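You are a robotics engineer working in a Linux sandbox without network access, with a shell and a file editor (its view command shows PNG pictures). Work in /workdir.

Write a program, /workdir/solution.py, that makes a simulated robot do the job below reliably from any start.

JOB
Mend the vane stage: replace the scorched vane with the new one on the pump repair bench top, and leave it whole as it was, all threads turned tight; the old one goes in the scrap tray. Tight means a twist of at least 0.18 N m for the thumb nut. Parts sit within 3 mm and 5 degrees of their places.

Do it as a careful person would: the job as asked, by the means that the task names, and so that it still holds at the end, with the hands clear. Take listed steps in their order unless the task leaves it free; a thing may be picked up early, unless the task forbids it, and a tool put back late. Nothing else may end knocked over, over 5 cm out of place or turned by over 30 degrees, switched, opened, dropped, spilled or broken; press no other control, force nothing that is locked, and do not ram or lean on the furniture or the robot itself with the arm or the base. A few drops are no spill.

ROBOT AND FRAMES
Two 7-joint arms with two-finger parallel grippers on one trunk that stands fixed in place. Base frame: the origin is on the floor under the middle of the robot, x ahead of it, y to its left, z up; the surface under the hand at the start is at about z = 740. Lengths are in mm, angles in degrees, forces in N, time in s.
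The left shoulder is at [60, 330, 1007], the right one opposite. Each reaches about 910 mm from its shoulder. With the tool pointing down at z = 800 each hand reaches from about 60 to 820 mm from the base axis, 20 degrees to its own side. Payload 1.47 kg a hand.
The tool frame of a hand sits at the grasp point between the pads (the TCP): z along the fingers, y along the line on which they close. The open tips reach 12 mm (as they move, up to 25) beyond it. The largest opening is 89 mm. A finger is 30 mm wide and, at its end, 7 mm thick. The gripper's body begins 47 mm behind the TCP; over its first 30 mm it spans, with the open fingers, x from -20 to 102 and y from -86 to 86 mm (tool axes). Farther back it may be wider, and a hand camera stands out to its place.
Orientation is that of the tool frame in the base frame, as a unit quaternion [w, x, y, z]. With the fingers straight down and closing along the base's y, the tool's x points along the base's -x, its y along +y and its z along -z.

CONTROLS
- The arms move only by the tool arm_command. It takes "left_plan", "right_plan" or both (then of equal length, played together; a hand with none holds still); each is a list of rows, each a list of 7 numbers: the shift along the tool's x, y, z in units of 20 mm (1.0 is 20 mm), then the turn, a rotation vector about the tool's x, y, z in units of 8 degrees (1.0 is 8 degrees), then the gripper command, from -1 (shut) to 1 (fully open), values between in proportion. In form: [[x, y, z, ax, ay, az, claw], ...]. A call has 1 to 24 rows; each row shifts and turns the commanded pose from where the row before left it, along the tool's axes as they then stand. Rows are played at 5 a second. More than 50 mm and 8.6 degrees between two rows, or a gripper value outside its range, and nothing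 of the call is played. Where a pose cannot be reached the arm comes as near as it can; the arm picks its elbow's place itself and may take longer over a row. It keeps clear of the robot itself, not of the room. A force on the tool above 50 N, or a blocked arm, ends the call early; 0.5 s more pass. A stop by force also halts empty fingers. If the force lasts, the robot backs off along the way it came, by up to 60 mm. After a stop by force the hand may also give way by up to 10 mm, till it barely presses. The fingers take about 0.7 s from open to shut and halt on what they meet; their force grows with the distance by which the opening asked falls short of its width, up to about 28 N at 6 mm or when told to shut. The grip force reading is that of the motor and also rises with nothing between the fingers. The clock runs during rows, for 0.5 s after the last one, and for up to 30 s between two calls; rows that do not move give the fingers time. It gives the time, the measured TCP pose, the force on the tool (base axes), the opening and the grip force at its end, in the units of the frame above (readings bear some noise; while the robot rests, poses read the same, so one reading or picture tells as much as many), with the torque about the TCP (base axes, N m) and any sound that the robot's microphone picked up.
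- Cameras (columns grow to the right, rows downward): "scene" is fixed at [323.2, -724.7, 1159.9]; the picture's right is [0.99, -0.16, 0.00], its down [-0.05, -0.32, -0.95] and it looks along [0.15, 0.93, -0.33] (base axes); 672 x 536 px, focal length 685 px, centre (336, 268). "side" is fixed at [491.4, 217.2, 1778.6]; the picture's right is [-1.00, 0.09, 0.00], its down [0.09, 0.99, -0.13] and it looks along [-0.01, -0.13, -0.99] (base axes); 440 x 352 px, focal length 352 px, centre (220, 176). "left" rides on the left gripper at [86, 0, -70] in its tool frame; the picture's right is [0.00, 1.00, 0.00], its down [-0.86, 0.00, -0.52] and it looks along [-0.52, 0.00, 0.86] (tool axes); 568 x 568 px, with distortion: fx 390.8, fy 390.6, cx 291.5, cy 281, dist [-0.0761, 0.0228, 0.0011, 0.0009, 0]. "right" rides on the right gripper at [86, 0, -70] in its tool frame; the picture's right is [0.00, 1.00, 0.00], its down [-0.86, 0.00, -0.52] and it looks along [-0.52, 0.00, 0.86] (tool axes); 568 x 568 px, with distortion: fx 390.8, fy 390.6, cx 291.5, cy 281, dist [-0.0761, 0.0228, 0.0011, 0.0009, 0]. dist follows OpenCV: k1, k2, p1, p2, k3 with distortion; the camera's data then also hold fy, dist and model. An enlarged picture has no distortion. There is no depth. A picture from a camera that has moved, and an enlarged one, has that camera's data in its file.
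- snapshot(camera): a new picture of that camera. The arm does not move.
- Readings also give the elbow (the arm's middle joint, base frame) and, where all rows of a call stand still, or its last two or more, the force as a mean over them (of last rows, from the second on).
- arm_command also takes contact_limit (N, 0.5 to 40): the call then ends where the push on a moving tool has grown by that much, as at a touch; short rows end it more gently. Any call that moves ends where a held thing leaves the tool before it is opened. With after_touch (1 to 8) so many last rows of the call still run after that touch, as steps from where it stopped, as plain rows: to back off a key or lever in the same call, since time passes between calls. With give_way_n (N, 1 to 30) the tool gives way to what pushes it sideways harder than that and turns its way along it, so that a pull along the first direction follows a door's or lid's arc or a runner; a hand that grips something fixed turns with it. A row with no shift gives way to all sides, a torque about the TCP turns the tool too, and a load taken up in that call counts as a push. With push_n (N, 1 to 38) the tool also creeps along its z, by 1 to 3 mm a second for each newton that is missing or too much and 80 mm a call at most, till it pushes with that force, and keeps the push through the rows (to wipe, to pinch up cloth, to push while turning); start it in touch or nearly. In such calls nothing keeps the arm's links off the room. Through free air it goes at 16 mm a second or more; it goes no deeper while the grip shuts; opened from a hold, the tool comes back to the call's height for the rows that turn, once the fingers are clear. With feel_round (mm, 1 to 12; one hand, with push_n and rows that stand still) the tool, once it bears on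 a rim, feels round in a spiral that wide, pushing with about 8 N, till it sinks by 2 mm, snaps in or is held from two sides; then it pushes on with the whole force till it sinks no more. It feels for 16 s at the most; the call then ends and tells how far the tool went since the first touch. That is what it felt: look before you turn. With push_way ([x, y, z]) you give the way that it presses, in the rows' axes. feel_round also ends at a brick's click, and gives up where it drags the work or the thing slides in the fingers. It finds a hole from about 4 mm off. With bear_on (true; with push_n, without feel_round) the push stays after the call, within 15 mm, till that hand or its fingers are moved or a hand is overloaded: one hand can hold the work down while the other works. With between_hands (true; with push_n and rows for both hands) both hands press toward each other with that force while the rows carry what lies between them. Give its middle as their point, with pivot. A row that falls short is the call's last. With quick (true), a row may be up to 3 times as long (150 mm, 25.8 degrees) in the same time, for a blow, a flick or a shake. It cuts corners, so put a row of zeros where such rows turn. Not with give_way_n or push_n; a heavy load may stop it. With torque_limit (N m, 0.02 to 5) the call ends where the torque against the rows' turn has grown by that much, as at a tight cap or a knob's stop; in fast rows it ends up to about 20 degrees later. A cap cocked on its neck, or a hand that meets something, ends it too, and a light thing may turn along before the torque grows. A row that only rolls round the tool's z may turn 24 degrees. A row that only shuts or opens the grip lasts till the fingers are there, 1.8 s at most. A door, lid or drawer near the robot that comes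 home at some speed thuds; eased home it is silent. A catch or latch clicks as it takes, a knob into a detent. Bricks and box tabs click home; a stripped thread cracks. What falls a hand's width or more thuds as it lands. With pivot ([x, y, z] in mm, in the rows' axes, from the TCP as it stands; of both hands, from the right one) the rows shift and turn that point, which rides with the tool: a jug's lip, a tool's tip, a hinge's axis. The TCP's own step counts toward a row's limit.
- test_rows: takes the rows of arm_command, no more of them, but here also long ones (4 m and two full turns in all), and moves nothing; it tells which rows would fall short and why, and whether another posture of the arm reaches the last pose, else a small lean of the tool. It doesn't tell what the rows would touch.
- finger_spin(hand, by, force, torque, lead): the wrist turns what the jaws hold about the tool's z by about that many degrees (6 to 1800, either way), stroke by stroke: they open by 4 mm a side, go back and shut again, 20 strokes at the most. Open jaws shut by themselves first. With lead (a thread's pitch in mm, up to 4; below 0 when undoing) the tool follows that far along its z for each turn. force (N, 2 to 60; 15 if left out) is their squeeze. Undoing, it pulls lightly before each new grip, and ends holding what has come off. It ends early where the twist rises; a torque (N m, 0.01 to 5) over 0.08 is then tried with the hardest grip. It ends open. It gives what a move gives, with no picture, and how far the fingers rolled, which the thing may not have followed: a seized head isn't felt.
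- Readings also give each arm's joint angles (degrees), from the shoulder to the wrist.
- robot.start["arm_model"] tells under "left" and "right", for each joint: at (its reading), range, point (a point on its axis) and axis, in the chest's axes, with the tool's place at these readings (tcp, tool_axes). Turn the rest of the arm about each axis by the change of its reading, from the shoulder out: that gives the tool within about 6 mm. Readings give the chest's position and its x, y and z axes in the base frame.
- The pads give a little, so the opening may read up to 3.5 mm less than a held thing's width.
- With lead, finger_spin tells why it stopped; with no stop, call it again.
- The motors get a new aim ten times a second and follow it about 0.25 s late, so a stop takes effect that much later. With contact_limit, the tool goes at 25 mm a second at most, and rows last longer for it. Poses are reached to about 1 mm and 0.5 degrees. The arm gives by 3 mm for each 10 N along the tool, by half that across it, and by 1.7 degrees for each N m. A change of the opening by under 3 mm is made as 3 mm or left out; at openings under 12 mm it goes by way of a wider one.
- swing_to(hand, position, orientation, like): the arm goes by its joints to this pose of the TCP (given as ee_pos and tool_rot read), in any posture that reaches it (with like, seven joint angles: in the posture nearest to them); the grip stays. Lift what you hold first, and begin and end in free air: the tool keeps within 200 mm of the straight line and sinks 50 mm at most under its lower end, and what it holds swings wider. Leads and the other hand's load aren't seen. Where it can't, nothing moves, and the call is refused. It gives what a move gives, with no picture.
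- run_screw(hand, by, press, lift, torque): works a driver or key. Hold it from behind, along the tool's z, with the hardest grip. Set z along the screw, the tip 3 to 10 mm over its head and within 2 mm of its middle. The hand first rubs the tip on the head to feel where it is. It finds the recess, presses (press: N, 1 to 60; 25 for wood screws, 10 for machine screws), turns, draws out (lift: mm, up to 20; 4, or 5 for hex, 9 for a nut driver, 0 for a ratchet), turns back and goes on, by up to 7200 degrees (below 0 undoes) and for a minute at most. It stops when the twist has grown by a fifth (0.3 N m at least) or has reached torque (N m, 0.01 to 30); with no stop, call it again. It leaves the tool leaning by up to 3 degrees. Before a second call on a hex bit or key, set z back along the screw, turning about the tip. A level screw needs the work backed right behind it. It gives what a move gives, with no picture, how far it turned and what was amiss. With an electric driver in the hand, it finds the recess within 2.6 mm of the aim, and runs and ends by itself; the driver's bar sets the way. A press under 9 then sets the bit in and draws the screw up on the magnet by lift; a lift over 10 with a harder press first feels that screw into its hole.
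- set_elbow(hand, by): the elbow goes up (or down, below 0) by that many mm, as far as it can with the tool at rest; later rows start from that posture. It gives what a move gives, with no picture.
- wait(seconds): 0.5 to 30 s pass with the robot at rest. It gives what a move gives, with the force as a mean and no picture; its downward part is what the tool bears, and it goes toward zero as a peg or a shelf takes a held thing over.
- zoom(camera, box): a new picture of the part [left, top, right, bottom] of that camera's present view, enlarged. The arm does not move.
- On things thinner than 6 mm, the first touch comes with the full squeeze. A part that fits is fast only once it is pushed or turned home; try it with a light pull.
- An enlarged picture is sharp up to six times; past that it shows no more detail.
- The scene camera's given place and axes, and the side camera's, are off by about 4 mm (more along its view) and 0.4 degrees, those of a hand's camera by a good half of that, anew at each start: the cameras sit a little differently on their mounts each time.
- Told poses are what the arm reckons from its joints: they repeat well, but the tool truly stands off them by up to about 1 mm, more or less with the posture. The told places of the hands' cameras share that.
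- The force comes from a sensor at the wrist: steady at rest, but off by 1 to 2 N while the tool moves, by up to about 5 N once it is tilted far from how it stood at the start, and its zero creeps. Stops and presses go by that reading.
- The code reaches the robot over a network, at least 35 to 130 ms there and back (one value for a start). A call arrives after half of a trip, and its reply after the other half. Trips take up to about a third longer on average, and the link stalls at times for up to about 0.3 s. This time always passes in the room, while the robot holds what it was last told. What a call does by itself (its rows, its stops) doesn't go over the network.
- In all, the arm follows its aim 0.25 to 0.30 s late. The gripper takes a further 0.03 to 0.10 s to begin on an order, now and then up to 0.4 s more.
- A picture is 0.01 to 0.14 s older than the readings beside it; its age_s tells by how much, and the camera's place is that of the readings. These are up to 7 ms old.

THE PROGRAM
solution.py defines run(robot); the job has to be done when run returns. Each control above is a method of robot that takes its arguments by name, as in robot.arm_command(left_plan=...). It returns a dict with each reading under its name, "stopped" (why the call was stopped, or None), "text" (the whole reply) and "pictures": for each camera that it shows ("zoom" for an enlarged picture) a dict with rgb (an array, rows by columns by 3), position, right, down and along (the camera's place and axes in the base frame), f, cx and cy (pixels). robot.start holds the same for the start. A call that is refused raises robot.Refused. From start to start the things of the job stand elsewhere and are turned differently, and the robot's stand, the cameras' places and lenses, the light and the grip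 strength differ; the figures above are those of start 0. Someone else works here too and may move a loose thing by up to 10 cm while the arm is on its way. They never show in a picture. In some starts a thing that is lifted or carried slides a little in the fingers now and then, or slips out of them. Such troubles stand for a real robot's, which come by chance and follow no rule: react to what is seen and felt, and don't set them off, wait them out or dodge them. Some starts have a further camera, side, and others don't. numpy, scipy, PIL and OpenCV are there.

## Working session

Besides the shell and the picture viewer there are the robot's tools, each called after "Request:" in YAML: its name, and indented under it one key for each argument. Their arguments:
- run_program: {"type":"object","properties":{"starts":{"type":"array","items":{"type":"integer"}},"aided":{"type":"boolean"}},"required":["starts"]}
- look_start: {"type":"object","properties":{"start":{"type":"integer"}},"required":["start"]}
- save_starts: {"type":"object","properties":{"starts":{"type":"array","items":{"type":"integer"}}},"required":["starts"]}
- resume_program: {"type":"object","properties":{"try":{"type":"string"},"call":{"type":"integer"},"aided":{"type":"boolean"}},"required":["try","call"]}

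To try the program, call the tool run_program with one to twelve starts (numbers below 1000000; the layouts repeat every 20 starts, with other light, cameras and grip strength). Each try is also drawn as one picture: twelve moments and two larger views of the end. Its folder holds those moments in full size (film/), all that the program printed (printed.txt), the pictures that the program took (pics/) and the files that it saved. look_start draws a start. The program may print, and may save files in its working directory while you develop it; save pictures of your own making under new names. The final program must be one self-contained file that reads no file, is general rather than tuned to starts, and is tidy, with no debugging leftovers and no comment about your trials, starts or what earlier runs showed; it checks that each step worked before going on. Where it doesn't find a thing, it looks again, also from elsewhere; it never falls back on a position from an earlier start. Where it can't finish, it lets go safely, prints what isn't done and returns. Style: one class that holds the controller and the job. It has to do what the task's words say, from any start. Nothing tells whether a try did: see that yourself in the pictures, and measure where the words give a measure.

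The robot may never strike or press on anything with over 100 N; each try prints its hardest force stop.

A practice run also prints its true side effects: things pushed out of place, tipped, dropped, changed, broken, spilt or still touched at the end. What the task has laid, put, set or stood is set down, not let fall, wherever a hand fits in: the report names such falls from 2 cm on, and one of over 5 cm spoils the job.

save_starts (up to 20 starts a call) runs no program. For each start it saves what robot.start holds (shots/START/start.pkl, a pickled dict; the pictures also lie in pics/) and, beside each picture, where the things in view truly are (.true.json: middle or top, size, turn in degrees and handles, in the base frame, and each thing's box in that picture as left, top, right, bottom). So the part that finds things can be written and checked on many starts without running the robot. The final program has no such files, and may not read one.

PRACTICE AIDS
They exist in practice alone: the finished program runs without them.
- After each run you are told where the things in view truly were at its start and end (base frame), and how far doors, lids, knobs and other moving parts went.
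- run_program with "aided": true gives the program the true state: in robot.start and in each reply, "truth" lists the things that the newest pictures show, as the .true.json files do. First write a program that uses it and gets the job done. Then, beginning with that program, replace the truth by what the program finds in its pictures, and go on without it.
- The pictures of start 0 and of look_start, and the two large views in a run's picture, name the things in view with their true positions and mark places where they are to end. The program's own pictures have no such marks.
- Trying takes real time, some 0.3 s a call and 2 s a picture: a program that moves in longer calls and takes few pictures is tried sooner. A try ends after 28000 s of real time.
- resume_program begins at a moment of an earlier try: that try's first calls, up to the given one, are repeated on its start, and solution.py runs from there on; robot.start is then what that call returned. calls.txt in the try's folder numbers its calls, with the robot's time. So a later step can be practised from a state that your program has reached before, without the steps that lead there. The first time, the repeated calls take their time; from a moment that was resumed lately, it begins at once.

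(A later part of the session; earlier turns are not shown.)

```bash
cd /workdir && sed -n 1,386p dev/p1_vision.py
```

```text
"""Replace the scorched vane of the vane stage.

Lengths are in mm and angles in degrees. Poses are 4 x 4 matrices in the base frame. A part's own
frame lies in the middle of its underside, with x along the line of its holes or its long side.
"""
from contextlib import suppress
from dataclasses import dataclass

import cv2
import numpy as np
from scipy.optimize import least_squares
from scipy.spatial.transform import Rotation

DOWN = np.diag([1.0, -1.0, -1.0, 1.0])
GLARE = 228     # the brightness from which a picture's colours are washed out


def frame(x=0.0, y=0.0, z=0.0, yaw=0.0):
    """A level pose."""
    return nudge([x, y, z, 0, 0, yaw])


def nudge(step):
    """The pose for a shift and a rotation vector."""
    pose = np.eye(4)
    pose[:3, :3] = Rotation.from_rotvec(step[3:6], degrees=True).as_matrix()
    pose[:3, 3] = step[:3]
    return pose


def step_of(pose):
    """The shift and the rotation vector of a pose."""
    return np.r_[pose[:3, 3], Rotation.from_matrix(pose[:3, :3]).as_rotvec(degrees=True)]


def between(first, second):
    """The second pose as seen from the first."""
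    return np.linalg.inv(first) @ second


def apply(pose, points):
    """Points moved by a pose, or by each of many poses."""
    moved_points = np.asarray(points, float) @ np.swapaxes(pose[..., :3, :3], -1, -2)
    return moved_points + (pose[:3, 3] if pose.ndim == 2 else pose[:, None, :3, 3])


def yaw_of(pose):
    return float(np.degrees(np.arctan2(pose[1, 0], pose[0, 0])))


def wrap(angle, period=360):
    return (angle + period / 2) % period - period / 2


def at_height(pose, z):
    return frame(z=z - pose[2, 3]) @ pose


def gap(first, second):
    """The distance between two poses as seen from above."""
    return float(np.linalg.norm(first[:2, 3] - second[:2, 3]))


def arc(x, y, z, radius, first=0, last=360):
    """Samples of a level edge that is an arc, as rows of point, tangent and the normals of its two faces."""
    count = max(16, int(np.radians(abs(last - first)) * radius / 2))
    angle = np.radians(first + (last - first) * (np.arange(count) + 0.5) / count)
    cos, sin, zero, way = np.cos(angle), np.sin(angle), np.zeros(count), np.sign(last - first)
    return np.column_stack([x + radius * cos, y + radius * sin, z + zero, -way * sin, way * cos, zero,
                            zero, zero, 1 + zero, way * cos, way * sin, zero])


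def line(start, end, face=(0, 0, 1), drawn=False):
    """Samples of a straight edge, in the same form. It runs anticlockwise round its face, or is drawn on it."""
    way = np.subtract(end, start, dtype=float)
    length = np.linalg.norm(way)
    count = max(5, int(length))
    points = start + np.outer((np.arange(count) + 0.5) / count, way)
    other = face if drawn else np.cross(way / length, face)
    return np.hstack([points, np.tile(np.r_[way / length, face, other], (count, 1))])


def moved(pose, edges):
    return np.hstack([apply(pose, edges[:, :3]), *(edges[:, i:i + 3] @ pose[:3, :3].T for i in (3, 6, 9))])


def both_faces(edges, height):
    """The edges of a top face together with those of the underside."""
    return np.vstack([edges, moved(frame(z=height) @ DOWN, edges)])


def both_ends(*edges):
    """Edges together with their copies half a turn on."""
    edges = np.vstack(edges)
    return np.vstack([edges, moved(frame(yaw=180), edges)])


def box_corners(xs, ys, zs):
    return np.array([(x, y, z) for x in xs for y in ys for z in zs], float)


def finger_length(opening):
    """How far the finger tips reach beyond the TCP."""
    return float(np.interp(opening, [0, 14, 26, 40, 60, 78, 89], [24.4, 25.3, 25, 24.1, 20.9, 16, 12.2]))


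def colours(rgb):
    """Masks of the colours that the things of the job have."""
    hue, saturation, value = np.moveaxis(cv2.cvtColor(rgb, cv2.COLOR_RGB2HSV_FULL).astype(float), -1, 0)
    hue = wrap(hue * 360 / 256)
    vivid = (saturation > np.where(value > 190, 50, 90)) & (value > 25)
    washed = (value >= GLARE) | (value > 200) & (saturation < 100)
    return {"red": vivid & (hue > -25) & (hue < 13),
            "orange": vivid & (value > 45) & (hue >= 13) & (hue < np.where(washed, 55, 37)),
            "yellow": vivid & (value > 45) & (hue >= 33) & (hue < 68),
            "white": (saturation < 70) & (value > 120),
            "dark": (value < 125) & ((saturation < 110) | (value < 40)),
            "drab": (value < 215) & ((saturation < 110) | (value < 40))}


def score_marks(rgb):
    """How strongly each cell of a map shows the thin bright lines that a scorched vane has, from 0 to 1."""
    ground = cv2.morphologyEx(rgb, cv2.MORPH_OPEN, np.ones((3, 3), np.uint8))
    lines = (rgb.astype(np.float32) - ground).min(axis=2) / (ground.max(axis=2) + 25.0)
    dark = cv2.erode(colours(ground)["dark"].astype(np.uint8), np.ones((3, 3), np.uint8))
    return cv2.GaussianBlur(((lines - 0.08) * 16).clip(0, 3) * dark, (0, 0), 2).clip(0, 1)


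def sharp_marks(rgb):
    """How strongly each cell of a map shows the sharp edges of a small drab thing on a drab ground, from 0 to 1."""
    grey = cv2.cvtColor(rgb, cv2.COLOR_RGB2GRAY)
    ground = cv2.medianBlur(grey, 41).astype(np.float32)
    slope = np.hypot(*np.gradient(cv2.GaussianBlur(grey - ground, (0, 0), 0.7))) / (ground + 25)
    drab = cv2.erode(colours(rgb)["drab"].astype(np.uint8), np.ones((9, 9), np.uint8))
    return cv2.GaussianBlur(((slope - 0.025) * 40).clip(0, 2) * drab, (0, 0), 2.5).clip(0, 1)


class View:
    """A picture with its camera's place, and with the pixels that the fingers hide."""

    def __init__(self, picture, mount, tool, opening):
        self.rgb = np.ascontiguousarray(picture["rgb"], np.uint8)
        self.smooth = cv2.GaussianBlur(self.rgb.astype(np.float32), (0, 0), 0.8)
        self.focal = np.array([picture["f"], picture.get("fy", picture["f"])], float)
        self.centre = np.array([picture["cx"], picture["cy"]], float)
        self.dist = picture.get("dist", (0, 0, 0, 0, 0))
        self.pose = np.eye(4)
        self.pose[:3] = np.column_stack([picture[key] for key in ("right", "down", "along", "position")])
        self.pose = self.pose @ mount
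        self.clear = np.zeros(self.rgb.shape[:2], np.uint8)
        self.clear[3:-3, 3:-3] = 255
        half, tip = opening / 2, finger_length(opening)
        for side in (-1, 1):
            for depth, inner, outer, zs in ((16, 0, 11, (tip - 45, tip + 1)), (16, 4, 20, (-47, tip - 32)),
                                            (14, 10, 45, (-55, tip - 52))):
                corners = box_corners((-depth, depth), (side * (half + inner), side * (half + outer)), zs)
                self.hide(apply(tool, corners))

    def hide(self, corners):
        """Take no notice of what lies within these corners, or behind them."""
        if (apply(np.linalg.inv(self.pose), corners)[:, 2] > 1).all():
            cv2.fillConvexPoly(self.clear, cv2.convexHull(self.project(corners).astype(np.int32)), 0)

    def project(self, points, shift=np.eye(4)):
        """The pixels that show these points, for a camera that is shifted on its mount."""
        local = apply(np.linalg.inv(self.pose @ shift), points)
        x, y = np.moveaxis(np.clip(local[..., :2] / np.maximum(local[..., 2:], 1.0), -4, 4), -1, 0)
        k1, k2, p1, p2, k3 = self.dist
        r2 = np.minimum(x * x + y * y, 1.5)
        scale = 1 + r2 * (k1 + r2 * (k2 + r2 * k3))
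        bent = np.stack([x * scale + 2 * p1 * x * y + p2 * (r2 + 2 * x * x),
                         y * scale + 2 * p2 * x * y + p1 * (r2 + 2 * y * y)], -1)
        return self.centre + self.focal * bent

    @staticmethod
    def read(image, pixels):
        pixels = np.asarray(pixels, np.float32)
        return cv2.remap(image, pixels[..., 0], pixels[..., 1], cv2.INTER_LINEAR)

    def plan(self, middle, half, cell):
        """The plane of a pose as a map (rows along its x), and the mask of what is seen of it."""
        ticks = np.arange(-round(half / cell), round(half / cell) + 1) * cell
        x, y = np.meshgrid(ticks, ticks, indexing="ij")
        pixels = self.project(apply(middle, np.stack([x, y, 0 * x], -1)))
        return self.read(self.rgb, pixels), self.read(self.clear, pixels) == 255

    def share(self, colour, points):
        """The share of the points in view that shows a colour. A glare counts for most of any colour but dark."""
        pixels = self.project(points)[None]
        rgb, seen = self.read(self.rgb, pixels), self.read(self.clear, pixels) == 255
        shown = np.maximum(colours(rgb)[colour], 0.7 * (rgb.max(axis=-1) >= GLARE) * (colour != "dark"))
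        return float((shown * seen).sum() / max(seen.sum(), 1))

    def faces(self, edges):
        """Which edge samples have one of their two faces turned to the camera."""
        normals = np.stack([edges[:, 6:9], edges[:, 9:]])
        return ((self.pose[:3, 3] - edges[:, :3]) * normals).sum(axis=2).max(axis=0) > 0

    def snap(self, edges, reach, shift):
        """For each edge sample in view: its point, the picture's edge near it, and the normal per mm."""
        points = edges[:, :3]
        pixels = self.project(points, shift)
        along = self.project(points + edges[:, 3:6], shift) - pixels
        along /= np.linalg.norm(along, axis=1, keepdims=True) + 1e-9
        normal = along[:, ::-1] * (1, -1)
        scale = self.focal[0] / np.linalg.norm(points - self.pose[:3, 3], axis=1)
        count = int(np.ceil(2 * reach * scale.max())) + 3
        ticks = np.arange(-count, count + 1) / 2
        strip = pixels[:, None] + ticks[:, None] * normal[:, None]
        profile = sum(self.read(self.smooth, strip + side * along[:, None]) for side in (-1.5, 0, 1.5)) / 3
        slope = np.linalg.norm(np.gradient(profile, axis=1), axis=2) * 2
        slope[self.read(self.clear, strip) < 255] = 0
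        peak = (slope[:, 1:-1] >= slope[:, :-2]) & (slope[:, 1:-1] > slope[:, 2:]) & (slope[:, :-2] * slope[:, 2:] > 0)
        worth = np.sqrt(slope[:, 1:-1]) * peak * np.exp(-(ticks[1:-1] / (reach * scale[:, None] + 1)) ** 2)
        best, rows = worth.argmax(axis=1) + 1, np.arange(len(points))
        low, top, high = (slope[rows, best + side] for side in (-1, 0, 1))
        offset = ticks[best] + np.clip((high - low) / (2 * top - low - high + 1e-6), -1, 1) / 4
        seen = (self.read(self.clear, pixels[None])[0] == 255) & self.faces(edges)
        found = seen & (worth.max(axis=1) > 0) & (top > 4)
        return seen, found, (pixels + offset[:, None] * normal)[found], (normal / scale[:, None])[found]


def fit(views, edges, pose, spread, mount_spread=(0,) * 6, reaches=(3, 2, 1.2, 0.7)):
    """Fit a model's edges to pictures.

    The spreads tell how far the pose and the camera's mount may be off in each of their six ways.
    Gives the pose, the mount's correction, and the share of the edges in view that were met.
    """
    sigma = np.r_[spread, mount_spread].astype(float)
    free = sigma > 0

    def unpack(values):
        step = np.zeros(12)
        step[free] = values * sigma[free]
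        return pose @ nudge(step[:6]), nudge(step[6:])

    def misses(values):
        placed, shift = unpack(values)
        return np.concatenate([((view.project(apply(placed, edges[found, :3]), shift) - pixels) * normal).sum(axis=1)
                               for view, (_, found, pixels, normal) in zip(views, matches)])

    def residuals(values):
        miss = misses(values) * 4 / reach
        return np.r_[np.sign(miss) * np.sqrt(np.log1p(miss ** 2)), values]

    values = np.zeros(free.sum())
    for reach in reaches:
        placed, shift = unpack(values)
        matches = [view.snap(moved(placed, edges), reach, shift) for view in views]
        values = least_squares(residuals, values, max_nfev=12).x
    in_view = max(sum(match[0].sum() for match in matches), 0.4 * len(edges) * len(views))
    return (*unpack(values), float((abs(misses(values)) < 0.4).sum() / in_view))


def edge_field(image, faint):
    """The direction of the edge at each pixel, as the cosine and sine of twice its normal's angle from a column.

    An edge with a faint slope counts half.
    """
    gx, gy = np.gradient(cv2.GaussianBlur(image.astype(np.float32), (0, 0), 0.7), axis=(0, 1))
    field = np.dstack([(gx * gx - gy * gy).sum(-1), 2 * (gx * gy).sum(-1)])
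    return field / ((gx * gx + gy * gy).sum(-1, keepdims=True) + faint ** 2)


def search(view, edges, middle, half, yaws, cell=1.0, count=6):
    """The likeliest level poses of a model around a pose, by the directions of the picture's edges."""
    height = np.median(edges[:, 2])
    edges = edges[abs(edges[:, 2] - height) < 2]
    size = int(np.hypot(edges[:, 0], edges[:, 1]).max() / cell) + 2
    image, seen = view.plan(middle @ frame(z=height), half + size * cell, cell)
    field = edge_field(image, 12)
    field[cv2.erode(seen.astype(np.uint8), np.ones((5, 5), np.uint8)) == 0] = 0
    scores = []
    for yaw in yaws:
        turned = moved(frame(yaw=yaw), edges)
        cells = np.round(turned[:, :2] / cell).astype(int) + size
        tx, ty = turned[:, 3], turned[:, 4]
        kernel = np.zeros((2 * size + 1, 2 * size + 1, 2), np.float32)
        np.add.at(kernel, (cells[:, 0], cells[:, 1]), np.column_stack([ty * ty - tx * tx, -2 * tx * ty]))
        scores.append(cv2.matchTemplate(field, cv2.GaussianBlur(kernel, (0, 0), 0.6), cv2.TM_CCORR))
    best, turn = np.max(scores, axis=0), np.argmax(scores, axis=0)
    poses = []
    for _ in range(count):
        i, j = np.unravel_index(best.argmax(), best.shape)
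        x, y = (np.array([i, j]) - (len(best) - 1) / 2) * cell
        poses.append(middle @ frame(x, y, 0, yaws[turn[i, j]]))
        cv2.circle(best, (int(j), int(i)), int(8 / cell), -1e6, -1)
    return poses


class Outline:
    """Rates many poses of a model at once, by the edges and the colour in an enlarged picture."""

    def __init__(self, view, colour, point, cell):
        self.view = view
        self.scale = np.linalg.norm(point - view.pose[:3, 3]) / view.focal[0] / cell
        image = cv2.resize(view.rgb, None, fx=self.scale, fy=self.scale, interpolation=cv2.INTER_AREA)
        clear = cv2.resize(view.clear, image.shape[1::-1], interpolation=cv2.INTER_AREA) == 255
        off_colour = cv2.distanceTransform((clear & ~colours(image)[colour]).astype(np.uint8), cv2.DIST_L2, 3)
        field = edge_field(image, 6) * (clear * (3 - off_colour).clip(0.2, 1))[..., None]
        self.layers = np.dstack([field, (off_colour - 1).clip(0, 10) / 10 + 0.3 * ~clear]).astype(np.float32)

    def rate(self, edges, poses, blur):
        """The higher, the better the model in each of the poses meets the picture's edges and stays in its colour."""
        local = (np.linalg.inv(self.view.pose) @ poses).astype(np.float32)
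        edges = edges.astype(np.float32)
        turn = np.swapaxes(local[:, :3, :3], 1, 2)
        points, tangents = apply(local, edges[:, :3]), edges[:, 3:6] @ turn
        flat = points[..., :2] / points[..., 2:]
        x, y = np.moveaxis(tangents[..., :2] - flat * tangents[..., 2:], -1, 0)
        eye = -(local[:, None, :3, 3] @ local[:, :3, :3])[:, 0]
        shown = np.max([eye @ normal.T - (edges[:, :3] * normal).sum(axis=1)
                        for normal in (edges[:, 6:9], edges[:, 9:])], axis=0) > 0
        pixels = ((self.view.centre + 0.5 + self.view.focal * flat) * self.scale - 0.5).astype(np.float32)
        layers = cv2.remap(cv2.GaussianBlur(self.layers, (0, 0), blur), pixels, None, cv2.INTER_LINEAR,
                           borderValue=(0, 0, 0.4))
        along = (layers[..., 0] * (x * x - y * y) - layers[..., 1] * 2 * x * y) / (x * x + y * y + 1e-6)
        return (along * shown).sum(axis=1) / shown.sum(axis=1) * np.hypot(1, blur / 1.5) - layers[..., 2].mean(axis=1)


def search_anyhow(views, edges, colour, point, floors, rng, count=6):
    """The likeliest poses of a model that lies anyhow near a point: random ones that are bettered step by step.

    The floors are the heights on which it is likely to rest, and it lies no lower than the lowest of them.
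    """
    middle = (edges[:, :3].max(axis=0) + edges[:, :3].min(axis=0)) / 2
    edges = moved(frame(*-middle), edges[::len(edges) // 80 + 1])
    size = np.linalg.norm(edges[:, :3], axis=1).max()
    cell = 0.3 + size / 70
    outlines = [Outline(view, colour, point, cell) for view in views]

    def shaken(poses, shift, turn):
        poses = poses.copy()
        poses[:, :3, :3] = Rotation.from_rotvec(rng.normal(0, turn, (len(poses), 3))).as_matrix() @ poses[:, :3, :3]
        poses[:, :3, 3] += rng.normal(0, shift, (len(poses), 3))
        return poses

    def lowest(poses):
        return poses[:, 2, 3] + (poses[:, 2, :3] @ edges[:, :3].T).min(axis=1)

    def resting(poses, floor):
        poses[:, 2, 3] += floor - lowest(poses)
        return poses

    def rate(poses, blur):
        sunk = (min(floors) - 2 - lowest(poses)).clip(0)
        return sum(outline.rate(edges, poses, blur) for outline in outlines) - 0.3 * sunk

    level = [frame(*point, yaw) @ nudge(np.r_[0, 0, 0, tip]) for yaw in range(0, 360, 6)
             for tip in ((0, 0, 0), (180, 0, 0), (90, 0, 0), (0, 90, 0))]
    poses, spread = np.tile(level, (32, 1, 1)), size / 5 + 3
    poses = np.vstack([shaken(poses, spread, 0), shaken(poses, spread, 0.5),
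                       *(resting(shaken(poses, spread, 0), floor) for floor in floors)])
    for keep, blur in ((400, 4), (200, 3), (100, 2), (40, 1.2), (20, 0.7)):
        merits = rate(poses, blur)
        order = np.argsort(-merits)[:keep]
        poses, merits = poses[order], merits[order]
        for _ in range(5):
            step = blur * cell * rng.uniform(0.3, 1)
            options = shaken(np.repeat(poses, 4, axis=0), step, 1.5 * step / size).reshape(-1, 4, 4, 4)
            rated = rate(options.reshape(-1, 4, 4), blur).reshape(-1, 4)
            better = rated.max(axis=1) > merits
            poses[better] = options[better, rated.argmax(axis=1)[better]]
            merits = np.maximum(merits, rated.max(axis=1))
    return [pose @ frame(*-middle) for pose in poses[np.argsort(-merits)[:count]]]


STUD = 50.0     # from the stage's middle to a stud,
ROTOR = 6.3     # and to the rotor's axis
OUTLINE = both_ends(arc(0, 0, 0, 38.85, 16, 164), arc(STUD, 0, 0, 11, -115, 115))
HOLES = both_ends(arc(STUD, 0, 0, 4.6))
NUT_EDGES = np.vstack([arc(0, 0, 14, 13), arc(0, 0, 14, 4.1)])
COVER_EDGES = np.vstack([moved(frame(z=6.9), np.vstack([OUTLINE, HOLES])), arc(0, 0, 24, 11.5)])
RING_EDGES = np.vstack([moved(frame(z=30), np.vstack([OUTLINE, HOLES])), arc(0, 0, 30, 32)])
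VANE_EDGES = both_ends(line((8, 3, 28.8), (-8, 3, 28.8)), line((9, -2.4, 28.8), (9, 2.4, 28.8)))
NUT_RIMS = both_faces(arc(0, 0, 14, 13), 14)
COVER_RIMS = np.vstack([both_faces(moved(frame(z=6.9), OUTLINE), 7), arc(0, 0, 24, 11.5)])
RING_RIMS = both_faces(np.vstack([moved(frame(z=30), OUTLINE), arc(0, 0, 30, 32, 360, 0)]), 30)
VANE_RIMS = both_faces(np.vstack([VANE_EDGES, both_ends(line((8.9, 2.9, 1), (8.9, 2.9, 28), (1, 0, 0)))]), 29)
SCORE_LINES = both_ends(*(line((x, y, z), (9, 3, z), face, drawn=True) for z in (3.6, 7.6, 14.6, 17.6, 23.6)
                          for x, y, face in ((-9, 3, (0, 1, 0)), (9, -3, (1, 0, 0)))))
CLOSED_EDGES = np.vstack([both_ends(arc(0, 0, 83, 38.4, 28, 152), moved(frame(STUD, 0, 83), NUT_EDGES)),
                          arc(0, 0, 100, 11.5)])
OPEN_EDGES = np.vstack([arc(ROTOR, 0, 75, 23.5, 12, 168), arc(ROTOR, 0, 75, 23.5, 192, 348),
                        line((-15, 3.7, 75), (28, 3.7, 75)), line((-15, -3.7, 75), (28, -3.7, 75)),
                        both_ends(arc(STUD, 0, 95, 2))])
```

```bash
cd /workdir && head -5 runs/059_start80/calls.txt; sed -n 60,190p runs/059_start80/log.txt | cut -c1-200
```

```text
1 1.8 s arm_command
2 4.8 s arm_command
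3 7.2 s arm_command
4 8.0 s arm_command
5 9.1 s wait
 339.6  lift = True 
 340.7  TRUE end cover [  0.5  -1.4 -24.1] -90.0 0 [823.0, 847.0]
 340.7  fit (v23) <444.1 51.3 823.6 y90.1 t0.3,0.4> d [ 0.27  0.24 -0.74  0.05  0.33 -0.1 ] q0.92
 340.7  > park right
 340.7   # stopped in row 10 (right hand): the held thing lef  F [-0.7, -0.4, 0.0] w 0.0 [339.7, 217.3, 813.1] J [41.8, 40.5, 26.9, 90.2, -21.5, 54.0, -14.5]
 348.1  ! park Lost 
 348.1  > recover right end cover
 348.1   > seek right end cover
 367.7    likely_points (v24,v25,v26,v27) end cover [339.49 217.44 777.59] = ([339.49 217.44 746.4 ],[540.49 184.44 834.4 ],[258.49 214.44 746.4 ]) 
 386.9    pose_in (v28,v29,v30,v31) end cover [339.49 217.44 746.4 ] = <339.5 219.4 740.4 y90.0> q0.79 s-1.00
 392.7  part_in v32 end cover <339.5 219.4 740.4 y90.0> 18 = <339.6 219.3 740.5 y90.0> q0.93 s1.00
 392.7 > take_off right stator ring
 396.3  part_in v33 stator ring <444.7 51.9 786.4 y90.3> 18 = <444.8 52.0 786.7 y90.2> q0.84 s1.00
 400.7  feel_to <444.8 52.0 812.7 y90.2> = -0.44  at <444.3 52.1 812.3 y90.2> F [-0.4, -0.4, 0.3] w 88.8
 405.3  close_on stator ring <444.8 52.0 786.7 y90.2> grip78 = True  at <445.1 51.2 813.0 y90.2> F [-0.2, -0.1, 0.1] w 78.0
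 407.2   feel_to <444.8 52.0 845.8 y90.2> 14 = -0.23  at <445.3 52.1 846.0 y90.2> F [-0.5, -0.3, -2.2] w 78.0
 407.2  lift = True 
 408.2  TRUE stator ring [  0.8  -1.1 -11.6] -90.0 0 [819.0, 849.0]
 408.2  fit (v34) <444.8 52.9 819.0 y90.2> d [-0.04  0.13 -0.7   0.1  -0.02  0.01] q0.92
 408.2  > park right
 414.4   ! DROPPED stator ring d169 at rel [ -89.62 -141.17   37.15]
 414.4  ! park Lost 
 414.4  > recover right stator ring
 414.4   > seek right stator ring
 431.3    likely_points (v35,v36,v37,v38) stator ring [355.04 -89.29 777.55] = ([370.04 -98.29 754.4 ],[ 376.04 -179.29  746.4 ],[421.04 -35.29 746.4 ]) 
 449.9    pose_in (v39,v40,v41,v42) stator ring [370.04 -98.29 754.4 ] = <378.5 -100.7 740.4 y-98.0> q0.73 s-1.00
 449.9   > pick_up right stator ring
 449.9    best_hold stator ring = (grip78,<368.1 -111.5 756.4 y46.0>) 
 460.4    feel_to <368.1 -111.5 801.4 y46.0> = 1.13  at <367.3 -111.0 800.7 y45.9> F [-0.3, -0.5, 0.4] w 88.5
 464.4    feel_to <368.1 -111.5 754.4 y46.0> = 0.20  at <367.8 -112.5 754.6 y45.9 t-0.3,-0.1> F [-0.2, -0.5, 0.3] w 88.5
 465.9    close_on stator ring <378.5 -100.7 740.4 y-98.0> grip78 = True  at <367.7 -111.9 756.7 y46.0> F [-2.3, -2.4, 7.1] w 78.0
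 467.1     feel_to <368.1 -111.5 768.4 y46.0> 14 = 0.13  at <367.3 -111.7 768.3 y46.0> F [-0.2, -0.7, -1.7] w 78.0
 467.1    lift = True 
 467.1   pick_up = True 
 467.1   > park right right None
 475.2    feel_to <344.1 -139.5 752.7 y46.0> = 4.20  at <343.1 -140.0 756.9 y46.0 t-0.0,-0.3> F [-0.6, -0.4, -1.9] w 78.0
 475.2    > release right <353.7 -128.6 740.4 y-98.0>
 479.8  part_in v43 stator ring <353.7 -128.6 740.4 y82.0> 18 = <353.4 -127.7 740.4 y82.0> q0.99 s1.00
 479.8 > take_out_vane right
 490.3   slot_in v44 (<445.3 49.7 740.0 y89.9>,<445.3 49.7 740.0 y-90.1>) = <445.4 50.0 740.0 y89.9> q0.82 s-1.00
 497.9   slot_in v45 (<445.4 50.0 740.0 y89.9>) = <445.3 49.2 740.0 y90.1> q0.81 s-1.00
 497.9  find_slot scorched vane = <445.4 27.8 786.0 y90.1> 
 499.8  vane_at scorched vane <445.4 27.8 786.0 y90.1> = True q0.95 s1.00
 504.4  feel_to <445.4 19.4 837.4 y90.0 t0.0,31.2> = -0.16  at <444.8 19.8 837.2 y89.8 t0.1,31.3> F [1.3, 0.3, 0.9] w 20.0
 506.1  close_on scorched vane <445.4 28.7 786.0 y90.0> grip6 = True  at <445.0 19.8 837.6 y89.9 t0.2,31.2> F [1.6, 0.4, 1.2] w 6.0
 508.0   feel_to <445.4 19.4 870.4 y90.0 t0.0,31.2> 14 = -0.68  at <444.5 19.6 871.1 y89.9 t0.2,31.2> F [1.3, 0.1, 0.6] w 6.0
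 508.0  lift = True 
 508.0  > scrap left
 513.9   TRUE scorched vane [  2.9   8.9 -37.2] -105.0 1 [802.0, 831.0]
 518.2   feel_to <537.1 344.7 765.4 y75.0 t8.1,30.2> = 30.10  at <537.3 344.5 795.5 y75.2 t8.1,29.8> F [1.1, 0.0, 1.0] w 6.0
 518.2   > release left <539.7 352.8 743.8 y75.0 t-0.1,0.4>
 526.3   tray_in v48 <539.4 353.3 740.0 y56.7> = <546.4 357.3 740.0 y56.6> 
 527.4  scrapped = True 
 527.4 > put_in_vane left
 539.7   slot_in v50 (<444.7 51.9 740.4 y90.3>,<444.7 51.9 740.4 y-89.7>) = <444.9 51.1 740.4 y90.4> q0.89 s-1.00
 542.5   slot_in v51 (<444.9 51.1 740.4 y90.4>) = <444.5 51.2 740.4 y90.4> q0.84 s-1.00
 542.5  find_slot new vane = <444.7 29.8 786.4 y90.4> 
 544.4  vane_at new vane <444.7 29.8 786.4 y90.4> = False q0.31 s-1.00
 548.2  part_in v53 new vane <504.5 -198.9 744.3 y90.3> 18 = <505.0 -198.8 744.2 y90.3> q1.00 s1.00
 553.3  feel_to <505.1 -207.2 795.6 y90.3 t-0.1,31.2> = -0.15  at <505.3 -206.5 795.4 y90.2 t-0.1,31.6> F [0.5, -0.5, 0.9] w 20.0
 556.8  close_on new vane <505.0 -198.8 744.2 y90.3> grip6 = True  at <505.6 -207.6 795.4 y90.1 t-0.0,31.5> F [0.6, -0.3, 0.9] w 6.0
 559.0   feel_to <505.2 -229.7 830.1 y90.3 t-0.1,31.2> 14 = -0.41  at <505.7 -230.5 830.1 y90.2 t-0.1,31.6> F [0.3, -0.2, 0.6] w 6.0
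 559.0  lift = True 
 559.0  > into_slot right <444.7 29.8 786.4 y90.4>
 570.3   feel_to <445.1 21.0 834.6 y90.4 t-0.2,31.5> 3 = 2.91  at <445.4 21.2 837.5 y90.4 t-0.1,31.5> F [0.4, -0.2, 0.7] w 6.0
 570.3   > release right <444.7 29.8 786.4 y90.4>
 575.3  vane_at new vane <444.7 29.8 786.4 y90.4> = True q1.00 s1.00
 575.3 > put_on right stator ring
 578.6  part_in v55 stator ring <353.4 -127.7 740.4 y82.0> 18 = <353.6 -128.1 740.3 y82.0> q0.98 s1.00
 585.0  feel_to <353.6 -128.1 766.3 y82.0> = 0.35  at <354.1 -127.9 766.6 y82.0 t-0.2,-0.3> F [-0.3, -0.6, 0.6] w 88.8
 587.2  close_on stator ring <353.6 -128.1 740.3 y82.0> grip78 = True  at <353.4 -128.3 765.7 y82.0> F [-0.7, -0.9, 1.5] w 78.0
 588.4   feel_to <353.6 -128.1 780.3 y82.0> 14 = -0.04  at <354.0 -128.6 780.3 y81.9> F [-0.1, -0.6, -1.7] w 78.0
 588.4  lift = True 
 588.4  > onto_studs right <444.7 51.9 786.4 y90.3>
 592.2   TRUE stator ring [  0.5  -1.6 -10.6] -90.0 0 [847.0, 878.0]
 592.2   fit (v56) <445.0 51.6 848.3 y90.3> d [-0.53  0.28 -0.2   0.14 -0.05 -0.05] q0.93
 598.0   feel_to <445.1 51.8 808.7 y90.3> 6 = 3.06  at <445.0 51.7 811.8 y90.3> F [-0.1, -0.4, -1.7] w 78.0
 598.0  onto_studs = True 
 598.0  > release right <444.7 51.9 786.4 y90.3>
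 601.8  seen_at stator ring <444.7 51.9 786.4 y90.3> (1,1,1,1,1,1) = <444.7 51.9 787.1 y90.3> q0.83 s1.00
 601.8 > put_on right end cover
 604.9  part_in v58 end cover <339.6 219.3 740.5 y90.0> 18 = <339.9 219.5 740.3 y90.0> q0.95 s1.00
 609.6  feel_to <339.9 219.5 775.3 y90.0> = -0.03  at <339.8 219.7 775.3 y90.3> F [-0.4, -0.5, 0.5] w 44.5
 611.9  close_on end cover <339.9 219.5 740.3 y90.0> grip25 = True  at <339.7 219.5 775.2 y90.3> F [-0.3, -0.5, 0.6] w 26.0
 613.0   feel_to <339.9 219.5 789.3 y90.0> 14 = -0.06  at <340.1 219.4 789.4 y90.3> F [-0.2, -0.5, -1.1] w 26.0
 613.0  lift = True 
 613.0  > onto_studs right <444.7 51.9 816.4 y90.3>
 614.2   ! DROPPED end cover d31 at rel [-91.75 146.48  36.54]
 614.2  ! onto_studs Lost 
 618.4  seen_at end cover <444.7 51.9 816.4 y90.3> (1,1,1,1,1,1) = None q0.46 s-1.00
 618.4  > recover right end cover
 618.4   > seek right end cover
 636.6    likely_points (v60,v61,v62,v63) end cover [352.9  198.35 776.94] = ([340.9  207.35 746.4 ],[265.9  174.35 746.4 ],[538.9  174.35 842.4 ]) 
 655.0    pose_in (v64,v65,v66,v67) end cover [340.9  207.35 746.4 ] = <337.7 217.8 740.4 y-89.6> q0.80 s-1.00
 660.5  seen_at end cover <444.7 51.9 816.4 y90.3> (1,1,1,1,1,1) = None q0.47 s-1.00
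 663.9  part_in v69 end cover <337.7 217.8 740.4 y90.4> 18 = <337.6 218.3 740.5 y90.4> q0.95 s1.00
 669.5  feel_to <337.6 218.3 775.5 y90.4> = -0.22  at <337.3 218.3 775.3 y90.0> F [-0.1, -0.4, 0.3] w 44.0
 671.4  close_on end cover <337.6 218.3 740.5 y90.4> grip25 = True  at <337.5 218.2 775.6 y90.0> F [-0.1, -0.2, 0.5] w 26.0
 672.6   feel_to <337.6 218.3 789.5 y90.4> 14 = 0.12  at <337.9 218.6 789.4 y90.0> F [-0.3, -0.5, -1.2] w 26.0
 672.6  lift = True 
 672.6  > onto_studs right <444.7 51.9 816.4 y90.3>
 676.2   TRUE end cover [  0.7  -1.1 -23.3] -90.0 0 [848.0, 873.0]
 676.2   fit (v70) <443.8 51.2 849.1 y89.9> d [ 0.45  0.18  0.01 -0.07  0.07 -0.08] q0.97
 683.4   feel_to <445.2 51.7 848.6 y90.0> 6 = 2.83  at <445.1 52.0 851.4 y90.2> F [-0.1, -0.5, 1.0] w 26.0
 683.4  onto_studs = True 
 683.4  > release right <444.7 51.9 816.4 y90.3>
 688.2  seen_at end cover <444.7 51.9 816.4 y90.3> (1,1,1,1,1,1) = <444.7 51.2 816.0 y90.5 t-0.2,0.3> q0.70 s1.00
 688.2 > screw_on right thumb nut
 691.2  part_in v72 thumb nut <444.5 -96.8 740.7 y60.0> 18 = <444.7 -96.7 740.8 y0.0> q1.00 s0.73
 697.9  feel_to <444.7 -96.7 768.3 y60.0> = -0.47  at <445.7 -97.5 767.8 y59.6> F [-0.3, -0.6, 0.4] w 36.0
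 703.9   feel_to <444.7 -96.7 808.3 y60.0> = -0.14  at <445.1 -96.8 808.4 y59.7> F [-0.2, -0.6, 0.1] w 36.0
 703.9  close_on thumb nut <444.7 -96.7 740.8 y60.0> grip25 = False  at <445.1 -96.8 808.4 y59.7> F [-0.2, -0.6, 0.1] w 36.0
 703.9  > recover right thumb nut
 703.9   > seek right thumb nut
 715.5    UNWIND [-57.6, -10.1, 87.1, 116.3, 11.3, 64.8, -51.3] -> [15.4, -0.2, 18.0, 116.7, 0.1, 63.7, -42.7] <451.2 -72.5 970.3 y76.0>
 725.2    likely_points (v73,v74,v75,v76) thumb nut [444.67 -96.72 740.76] = ([393.67 -69.72 754.4 ],[729.67 -69.72 754.4 ],[ 774.67 -165.72  754.4 ]) 
 743.5    pose_in (v77,v78,v79,v80) thumb nut [393.67 -69.72 754.4 ] = <391.5 -65.5 740.4 y142.7> q0.97 s-1.00
 749.0  nut_rise thumb nut = None q0.21 s-1.00
 757.4  part_in v82 thumb nut <391.5 -65.5 740.4 y-82.3> 18 = <391.5 -65.6 740.6 y0.0> q0.96 s0.85
 761.8  feel_to <391.5 -65.6 768.1 y-75.0> = -1.07  at <390.8 -65.7 767.0 y-75.1> F [-0.1, -0.5, 0.4] w 35.5
 763.6  close_on thumb nut <391.5 -65.6 740.6 y-75.0> grip25 = True  at <391.0 -65.5 767.4 y-75.1> F [-0.1, -0.6, 0.6] w 25.5
 764.7   feel_to <391.5 -65.6 782.1 y-75.0> 14 = 0.62  at <390.2 -65.9 781.5 y-75.1> F [-0.2, -0.4, -0.2] w 25.5
 764.7  lift = True 
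 764.7  > onto_studs right <444.9 1.9 829.4 y-72.9>
 767.9   TRUE thumb nut [  1.1  -1.2 -20.5] -28.0 0 [848.0, 862.0]
 767.9   fit (v83) <443.2 1.4 848.4 y-73.0> d [-0.18 -1.39 -0.44  0.12 -0.25 -0.  ] q1.00
 771.9   feel_to <445.7 1.7 853.5 y-73.0 t-0.4,0.3> 6 = 2.84  at <445.3 1.8 856.3 y-73.2 t-0.5,0.3> F [-0.5, -0.7, 0.8] w 25.5
 771.9  onto_studs = True 
 833.8   # stopped in row 5 (right hand): the torque grew by   F [-1.6, 1.3, 0.8] w 26.0 [444.3, 2.8, 850.6] J [13.5, 17.8, 28.9, 117.3, -11.4, 47.7, -72.4]
 835.4  run_down thumb nut 6.00 = True 
 835.4  > tighten right thumb nut
```

```bash
cd /workdir && sed -n 28,182p runs/059_start98/log.txt | cut -c1-200
```

```text
 243.2   feel_to <445.7 1.3 865.0 y159.7> 6 = -0.67  at <444.7 1.1 865.6 y159.6 t-0.1,0.4> F [-1.7, -1.8, 0.2] w 25.0
 243.2  lift = True 
 243.2  > park right
 243.2   # stopped in row 7 (right hand): the held thing left  F [-1.1, 0.0, 0.0] w 0.0 [362.7, 81.9, 806.9] J [20.7, 24.8, 34.5, 118.1, -20.3, 42.6, -91.7]
 249.2  ! park Lost 
 253.0  nut_rise thumb nut = None q0.21 s-1.00
 253.0  > recover right thumb nut
 253.0   > seek right thumb nut
 269.5    likely_points (v20,v21,v22,v23) thumb nut [361.01  82.67 778.19] = ([403.01  91.67 754.  ],[490.01 244.67 746.  ],[481.01 211.67 794.  ]) 
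 288.2    pose_in (v24,v25,v26,v27) thumb nut [403.01  91.67 754.  ] = <402.6 91.9 740.0 y-145.1> q0.91 s-1.00
 294.3  part_in v28 thumb nut <402.6 91.9 740.0 y49.9> 18 = <402.9 91.7 740.2 y0.0> q1.00 s0.72
 294.3 > take_off right end cover
 297.5  part_in v29 end cover <445.6 -48.7 816.0 y89.9> 18 = <445.4 -48.6 815.6 y89.9> q0.82 s1.00
 304.5  feel_to <445.4 -48.6 850.6 y89.9> = -0.05  at <445.1 -48.6 850.5 y89.9 t-0.3,-0.2> F [-0.7, -0.5, 0.0] w 44.2
 306.4  close_on end cover <445.4 -48.6 815.6 y89.9> grip25 = True  at <445.5 -48.8 850.8 y89.8> F [1.0, -1.3, 0.2] w 25.9
 307.3   feel_to <445.4 -48.6 858.6 y89.9> 14 = 0.35  at <445.4 -48.8 858.2 y89.8> F [0.8, -0.3, -2.1] w 25.9
 307.3  lift = True 
 308.5  TRUE end cover [ -0.5  -1.2 -23.2] -90.0 0 [823.0, 847.0]
 308.5  fit (v30) <444.5 -48.9 823.1 y89.9> d [-0.28  0.85  0.13 -0.08  0.22 -0.02] q0.90
 308.5  > park right
 314.3   ! DROPPED end cover d146 at rel [ -90.94 -128.81   37.68]
 314.3  ! park Lost 
 314.3  > recover right end cover
 314.3   > seek right end cover
 331.3    likely_points (v31,v32,v33,v34) end cover [ 354.67 -177.52  777.68] = ([ 360.67 -162.52  746.  ],[ 534.67 -216.52  842.  ],[357.67 -81.52 746.  ]) 
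 350.0    pose_in (v35,v36,v37,v38) end cover [ 360.67 -162.52  746.  ] = <365.5 -153.3 744.2 y97.0 t-5.6,-4.6> q0.81 s-1.00
 350.0   > pick_up right end cover
 350.0    best_hold end cover = (grip25,<355.5 -161.0 780.1 y36.8 t-0.2,0.3>) 
 372.4    feel_to <355.7 -161.2 825.1 y36.8 t-0.2,0.3> = -0.13  at <355.5 -161.3 824.8 y36.6 t-0.3,0.1> F [-0.7, -1.2, 0.2] w 35.5
 375.6    feel_to <355.5 -161.0 778.1 y36.8 t-0.2,0.3> = -0.73  at <355.8 -160.5 777.4 y36.6 t-0.4,0.2> F [-0.5, -0.8, 0.3] w 35.5
 376.6    close_on end cover <365.5 -153.3 744.2 y97.0 t-5.6,-4.6> grip25 = True  at <356.0 -160.5 777.6 y36.6 t-0.3,0.3> F [-0.4, -0.7, 0.8] w 25.6
 377.7     feel_to <355.6 -161.1 792.4 y36.8 t-0.2,0.3> 14 = 0.30  at <355.0 -160.8 792.1 y36.6 t-0.4,0.2> F [-0.4, -0.5, -1.3] w 25.6
 377.7    lift = True 
 377.7   pick_up = True 
 377.7   > park right right None
 385.8    feel_to <335.1 -204.1 770.5 y36.8 t-5.9,-4.3> = 3.40  at <335.0 -204.5 773.9 y36.7 t-6.0,-4.4> F [-1.0, -0.8, -0.1] w 25.6
 385.8    > release right <340.5 -199.2 740.0 y96.8>
 392.1  part_in v39 end cover <340.5 -199.2 740.0 y96.8> 18 = <340.2 -198.5 739.8 y96.4> q0.97 s1.00
 392.1 > take_off right stator ring
 395.6  part_in v40 stator ring <445.6 -48.7 786.0 y89.9> 18 = <445.3 -48.5 786.3 y89.9> q0.94 s1.00
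 402.0  feel_to <445.3 -48.5 812.3 y89.9> = -0.20  at <445.8 -48.2 812.1 y89.8> F [-0.6, -0.6, 0.5] w 89.0
 404.4  close_on stator ring <445.3 -48.5 786.3 y89.9> grip78 = True  at <445.8 -48.0 812.6 y89.7> F [-0.9, -0.6, 0.3] w 78.1
 406.3   feel_to <445.3 -48.5 845.5 y89.9> 14 = 0.17  at <445.6 -48.9 845.3 y89.7> F [-0.4, -0.5, -2.0] w 78.1
 406.3  lift = True 
 407.4  TRUE stator ring [  0.5  -1.2 -11.1] -90.0 0 [818.0, 849.0]
 407.4  fit (v41) <444.6 -48.9 818.8 y89.9 t0.2,-0.3> d [ 0.46 -0.07 -0.15  0.1  -0.18  0.01] q0.96
 407.4  > park right
 407.4   #  ['heard: thud'] F [-0.8, -1.1, 0.3] w 88.3 [324.8, -34.0, 819.8] J [-10.4, 1.9, 58.4, 143.2, -2.8, 35.7, -39.7]
 413.2   ! DROPPED stator ring d115 at rel [-121.59   14.53   53.55]
 413.2  ! park Lost 
 413.2  > recover right stator ring
 413.2   > seek right stator ring
 431.5    UNWIND [-36.1, -51.7, 63.1, 130.4, 44.7, 82.2, 89.2] -> [43.5, -17.2, 1.8, 134.1, 0.3, 62.9, 127.2] <327.7 -59.0 969.8 y-82.0>
 433.3    likely_points (v42,v43,v44,v45) stator ring [324.02 -34.18 793.55] = ([336.02 -37.18 754.  ],[ 342.02 -118.18  754.  ],[360.02  40.82 746.  ]) 
 451.6    pose_in (v46,v47,v48,v49) stator ring [336.02 -37.18 754.  ] = <345.0 -39.1 740.0 y85.4> q0.82 s-1.00
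 451.6   > pick_up right stator ring
 451.6    best_hold stator ring = (grip78,<337.2 -48.2 771.0 y49.4>) 
 462.7    feel_to <337.2 -48.2 816.0 y49.4> = 0.78  at <337.5 -49.0 816.0 y49.3> F [-0.9, -0.5, 0.7] w 88.3
 466.7    feel_to <337.2 -48.2 769.0 y49.4> = -0.30  at <337.4 -48.7 768.7 y49.3> F [-0.7, -0.7, 0.7] w 88.3
 468.3    close_on stator ring <345.0 -39.1 740.0 y85.4> grip78 = True  at <337.5 -48.9 768.9 y49.3> F [-0.3, -0.8, 0.6] w 78.1
 469.4     feel_to <337.2 -48.2 783.0 y49.4> 14 = 0.55  at <337.9 -49.0 782.5 y49.3> F [-0.9, -0.5, -1.8] w 78.1
 469.4    lift = True 
 469.4   pick_up = True 
 469.4   > park right right None
 478.0    feel_to <303.1 -43.6 764.9 y49.4> = 4.21  at <304.1 -43.3 769.1 y49.3 t0.3,-0.0> F [-1.0, -0.3, -1.8] w 78.1
 478.0    > release right <311.6 -33.4 740.0 y85.4>
 482.6  part_in v50 stator ring <311.6 -33.4 740.0 y85.4> 18 = <310.7 -32.9 740.3 y85.4> q1.00 s1.00
 482.6 > take_out_vane right
 494.3   slot_in v51 (<445.5 -50.1 739.8 y90.0>,<445.5 -50.1 739.8 y-90.0>) = <445.8 -50.0 739.8 y90.1> q0.86 s-1.00
 501.8   slot_in v52 (<445.8 -50.0 739.8 y90.1>) = <445.6 -49.9 739.8 y90.1> q0.88 s-1.00
 501.8  find_slot scorched vane = <445.6 -71.3 785.8 y90.1> 
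 503.7  vane_at scorched vane <445.6 -71.3 785.8 y90.1> = True q0.90 s1.00
 508.9  feel_to <445.6 -79.7 837.2 y89.8 t0.1,31.2> = -0.05  at <445.1 -79.9 837.1 y90.0 t0.3,31.4> F [0.6, -0.2, -0.1] w 19.8
 510.9  close_on scorched vane <445.6 -70.6 785.8 y89.8> grip6 = True  at <445.2 -79.9 837.5 y90.0 t0.3,31.4> F [1.0, -0.3, 0.1] w 6.1
 512.8   feel_to <445.6 -79.7 870.4 y89.8 t0.1,31.2> 14 = -0.24  at <445.7 -79.4 870.6 y90.0 t0.3,31.4> F [0.2, 0.1, -0.3] w 6.1
 512.8  lift = True 
 512.8  > scrap left
 516.6   TRUE scorched vane [  0.5   8.9 -37.1] -90.0 2 [781.0, 811.0]
 520.1   feel_to <471.7 157.9 765.3 y90.0 t0.0,31.4> = 30.10  at <472.0 157.7 795.4 y90.0 t0.2,31.4> F [0.3, 0.2, 0.8] w 6.1
 520.1   > release left <472.1 167.0 743.7 y89.9>
 526.4   UNWIND [103.3, 71.2, -85.7, 113.9, 40.5, 75.8, 89.2] -> [52.3, 8.6, -16.5, 100.6, -24.4, 91.8, 129.2] <471.8 157.4 1019.9 y90.0 t0.1,31.6>
 531.7   tray_in v55 <471.7 167.2 739.8 y81.3> = <473.3 168.5 739.8 y81.0> 
 532.9  scrapped = True 
 532.9 > put_in_vane left
 544.9   slot_in v57 (<445.6 -48.7 740.0 y89.9>,<445.6 -48.7 740.0 y-90.1>) = <445.6 -48.9 740.0 y90.0> q0.87 s-1.00
 547.6   slot_in v58 (<445.6 -48.9 740.0 y90.0>) = <445.8 -49.6 740.0 y89.9> q0.92 s-1.00
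 547.6  find_slot new vane = <445.7 -71.0 786.0 y89.9> 
 549.5  vane_at new vane <445.7 -71.0 786.0 y89.9> = False q0.36 s-1.00
 553.1  part_in v60 new vane <505.7 -299.6 744.0 y89.6> 18 = <505.3 -299.6 744.0 y90.0> q1.00 s1.00
 558.8  feel_to <505.3 -308.1 795.3 y90.0 t0.0,31.2> = -0.43  at <505.6 -308.5 794.9 y89.5 t0.1,30.9> F [-0.7, -0.1, 0.6] w 19.5
 560.5  close_on new vane <505.3 -299.6 744.0 y90.0> grip6 = True  at <505.5 -308.5 795.1 y89.5 t0.1,30.9> F [-0.6, 0.0, 0.7] w 6.1
 562.8   feel_to <505.3 -330.5 829.9 y90.0 t0.0,31.2> 14 = -0.21  at <505.2 -330.8 830.0 y89.5 t0.1,30.9> F [-0.5, 0.1, 0.4] w 6.1
 562.8  lift = True 
 562.8  > into_slot right <445.7 -71.0 786.0 y89.9>
 572.8   feel_to <446.5 -79.9 834.1 y89.9 t0.1,30.9> 3 = 2.99  at <446.0 -79.5 837.1 y89.7 t0.3,31.2> F [-0.2, -0.3, 0.4] w 6.1
 572.8   > release right <445.7 -71.0 786.0 y89.9>
 577.7  vane_at new vane <445.7 -71.0 786.0 y89.9> = True q1.00 s1.00
 577.7 > put_on right stator ring
 580.7  part_in v62 stator ring <310.7 -32.9 740.3 y85.4> 18 = <310.8 -32.5 740.2 y85.4> q1.00 s1.00
 587.0  feel_to <310.8 -32.5 766.2 y85.4> = -0.64  at <310.3 -33.1 765.6 y85.5> F [-0.5, -0.7, -0.2] w 89.0
 589.3  close_on stator ring <310.8 -32.5 740.2 y85.4> grip78 = True  at <310.5 -33.2 765.9 y85.5> F [-0.8, -0.7, 0.9] w 78.1
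 590.4   feel_to <310.8 -32.5 780.2 y85.4> 14 = -0.13  at <310.3 -33.0 780.4 y85.5> F [-0.8, -0.7, -2.2] w 78.1
 590.4  lift = True 
 590.4  > onto_studs right <445.6 -48.7 786.0 y89.9>
 592.0   ! DROPPED stator ring d32 at rel [-113.7    13.98   53.14]
 592.0  ! onto_studs Lost 
 594.8  seen_at stator ring <445.6 -48.7 786.0 y89.9> (1,1,1,1,1,1) = None q0.22 s-1.00
 594.8  > take_off right stator ring
 594.8   > recover right stator ring
 594.8    > seek right stator ring
 612.0     likely_points (v64,v65,v66,v67) stator ring [331.9  -34.73 793.14] = ([319.9  -34.73 754.  ],[295.9   43.27 754.  ],[ 295.9  -112.73  746.  ]) 
 630.2     pose_in (v68,v69,v70,v71) stator ring [319.9  -34.73 754.  ] = <311.7 -33.1 740.0 y-89.1> q0.81 s-1.00
 635.6   part_in v72 stator ring <311.7 -33.1 740.0 y90.9> 18 = <311.7 -33.1 740.2 y91.0> q0.97 s1.00
 635.6  > put_in_vane right
 639.9    slot_in v73 (<445.6 -48.7 740.0 y89.9>,<445.6 -48.7 740.0 y-90.1>) = <445.5 -48.8 740.0 y89.9> q0.92 s-1.00
 642.6    slot_in v74 (<445.5 -48.8 740.0 y89.9>) = <445.9 -49.7 740.0 y89.9> q0.94 s-1.00
 642.6   find_slot new vane = <445.9 -71.1 786.0 y89.9> 
 644.5   vane_at new vane <445.9 -71.1 786.0 y89.9> = True q1.00 s1.00
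 647.5  part_in v76 stator ring <311.7 -33.1 740.2 y91.0> 18 = <311.6 -32.9 740.1 y91.0> q0.98 s1.00
 651.9  feel_to <311.6 -32.9 766.1 y91.0> = -0.42  at <312.2 -33.7 765.7 y91.1> F [-0.5, -0.5, 0.4] w 88.3
 656.4  close_on stator ring <311.6 -32.9 740.1 y91.0> grip78 = True  at <311.3 -32.2 765.9 y91.1> F [-0.6, -0.8, 0.2] w 78.1
 657.5   feel_to <311.6 -32.9 780.1 y91.0> 14 = -0.46  at <311.3 -33.0 780.6 y91.1> F [-0.4, -0.6, -1.8] w 78.1
 657.5  lift = True 
 657.5  > onto_studs right <445.6 -48.7 786.0 y89.9>
 660.7   TRUE stator ring [ -0.3  -2.3 -10.5] -90.0 0 [848.0, 879.0]
 660.7   fit (v77) <445.6 -47.6 848.7 y90.2> d [-0.19  0.34 -0.37 -0.02 -0.16  0.01] q0.96
 667.4   feel_to <446.4 -47.8 808.8 y90.1> 6 = 3.07  at <446.5 -47.4 811.9 y90.3> F [-0.5, -0.5, -1.9] w 78.1
 667.4  onto_studs = True 
 667.4  > release right <445.6 -48.7 786.0 y89.9>
 671.1  seen_at stator ring <445.6 -48.7 786.0 y89.9> (1,1,1,1,1,1) = <445.9 -48.0 786.4 y90.1> q0.94 s1.00
 671.1 > put_on right end cover
 674.2  part_in v79 end cover <340.2 -198.5 739.8 y96.4> 18 = <340.2 -198.6 739.6 y96.4> q0.97 s1.00
 678.8  feel_to <340.2 -198.6 774.6 y96.4> = -0.15  at <340.2 -198.6 774.4 y96.5> F [-0.6, -0.7, -0.1] w 43.5
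 680.5  close_on end cover <340.2 -198.6 739.6 y96.4> grip25 = True  at <340.2 -198.5 774.6 y96.5> F [-0.6, -0.6, 0.3] w 25.9
 681.6   feel_to <340.2 -198.6 788.6 y96.4> 14 = 0.05  at <340.4 -198.6 788.5 y96.5> F [-0.8, -0.3, -0.9] w 25.9
 681.6  lift = True 
 681.6  > onto_studs right <445.6 -48.7 816.0 y89.9>
 685.2   TRUE end cover [  0.   -1.5 -22.7] -90.0 0 [849.0, 873.0]
 685.2   fit (v80) <445.6 -48.4 849.3 y90.1> d [-0.14 -0.31  0.7  -0.06  0.19 -0.06] q0.95
 691.4   feel_to <446.1 -48.9 847.4 y90.0 t0.0,0.3> 6 = 3.06  at <446.3 -48.5 850.5 y90.1 t-0.1,0.4> F [-0.5, -0.7, 0.5] w 25.9
 691.4  onto_studs = True 
 691.4  > release right <445.6 -48.7 816.0 y89.9>
 696.1  seen_at end cover <445.6 -48.7 816.0 y89.9> (1,1,1,1,1,1) = <445.5 -49.0 814.7 y89.9 t-0.2,0.3> q0.78 s1.00
 696.1 > screw_on right thumb nut
 699.0  part_in v82 thumb nut <430.2 -197.5 740.1 y45.0> 18 = <430.3 -197.6 740.2 y0.0> q0.98 s0.70
 703.4  feel_to <430.3 -197.6 767.7 y45.0> = -0.47  at <430.2 -198.0 767.2 y45.0> F [-0.4, -0.6, 0.1] w 35.8
 705.1  close_on thumb nut <430.3 -197.6 740.2 y45.0> grip25 = True  at <430.5 -197.8 767.7 y45.0> F [-0.2, -0.6, 0.3] w 25.9
 706.2   feel_to <430.3 -197.6 781.7 y45.0> 14 = -0.72  at <430.5 -197.5 782.4 y45.0> F [-0.3, -0.6, -0.4] w 25.9
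 706.2  lift = True 
 706.2  > onto_studs right <445.5 -98.7 829.0 y56.3>
 709.4   TRUE thumb nut [  0.2  -0.1 -21.1] 115.0 0 [848.0, 862.0]
 709.4   fit (v83) <445.3 -97.5 848.7 y56.2> d [ 0.76  0.57 -0.    0.05 -0.22  0.  ] q1.00
 713.1   feel_to <446.1 -100.1 853.4 y56.3 t-0.0,-0.3> 6 = 3.27  at <446.3 -99.8 856.7 y56.2 t0.0,-0.3> F [-2.2, -0.1, 5.6] w 25.9
 713.1  onto_studs = True 
 782.7   # stopped in row 5 (right hand): the torque grew by   F [-0.7, -0.5, 0.4] w 25.6 [445.4, -98.2, 850.1] J [10.9, 6.3, 20.3, 130.8, -3.3, 43.3, -81.8]
```

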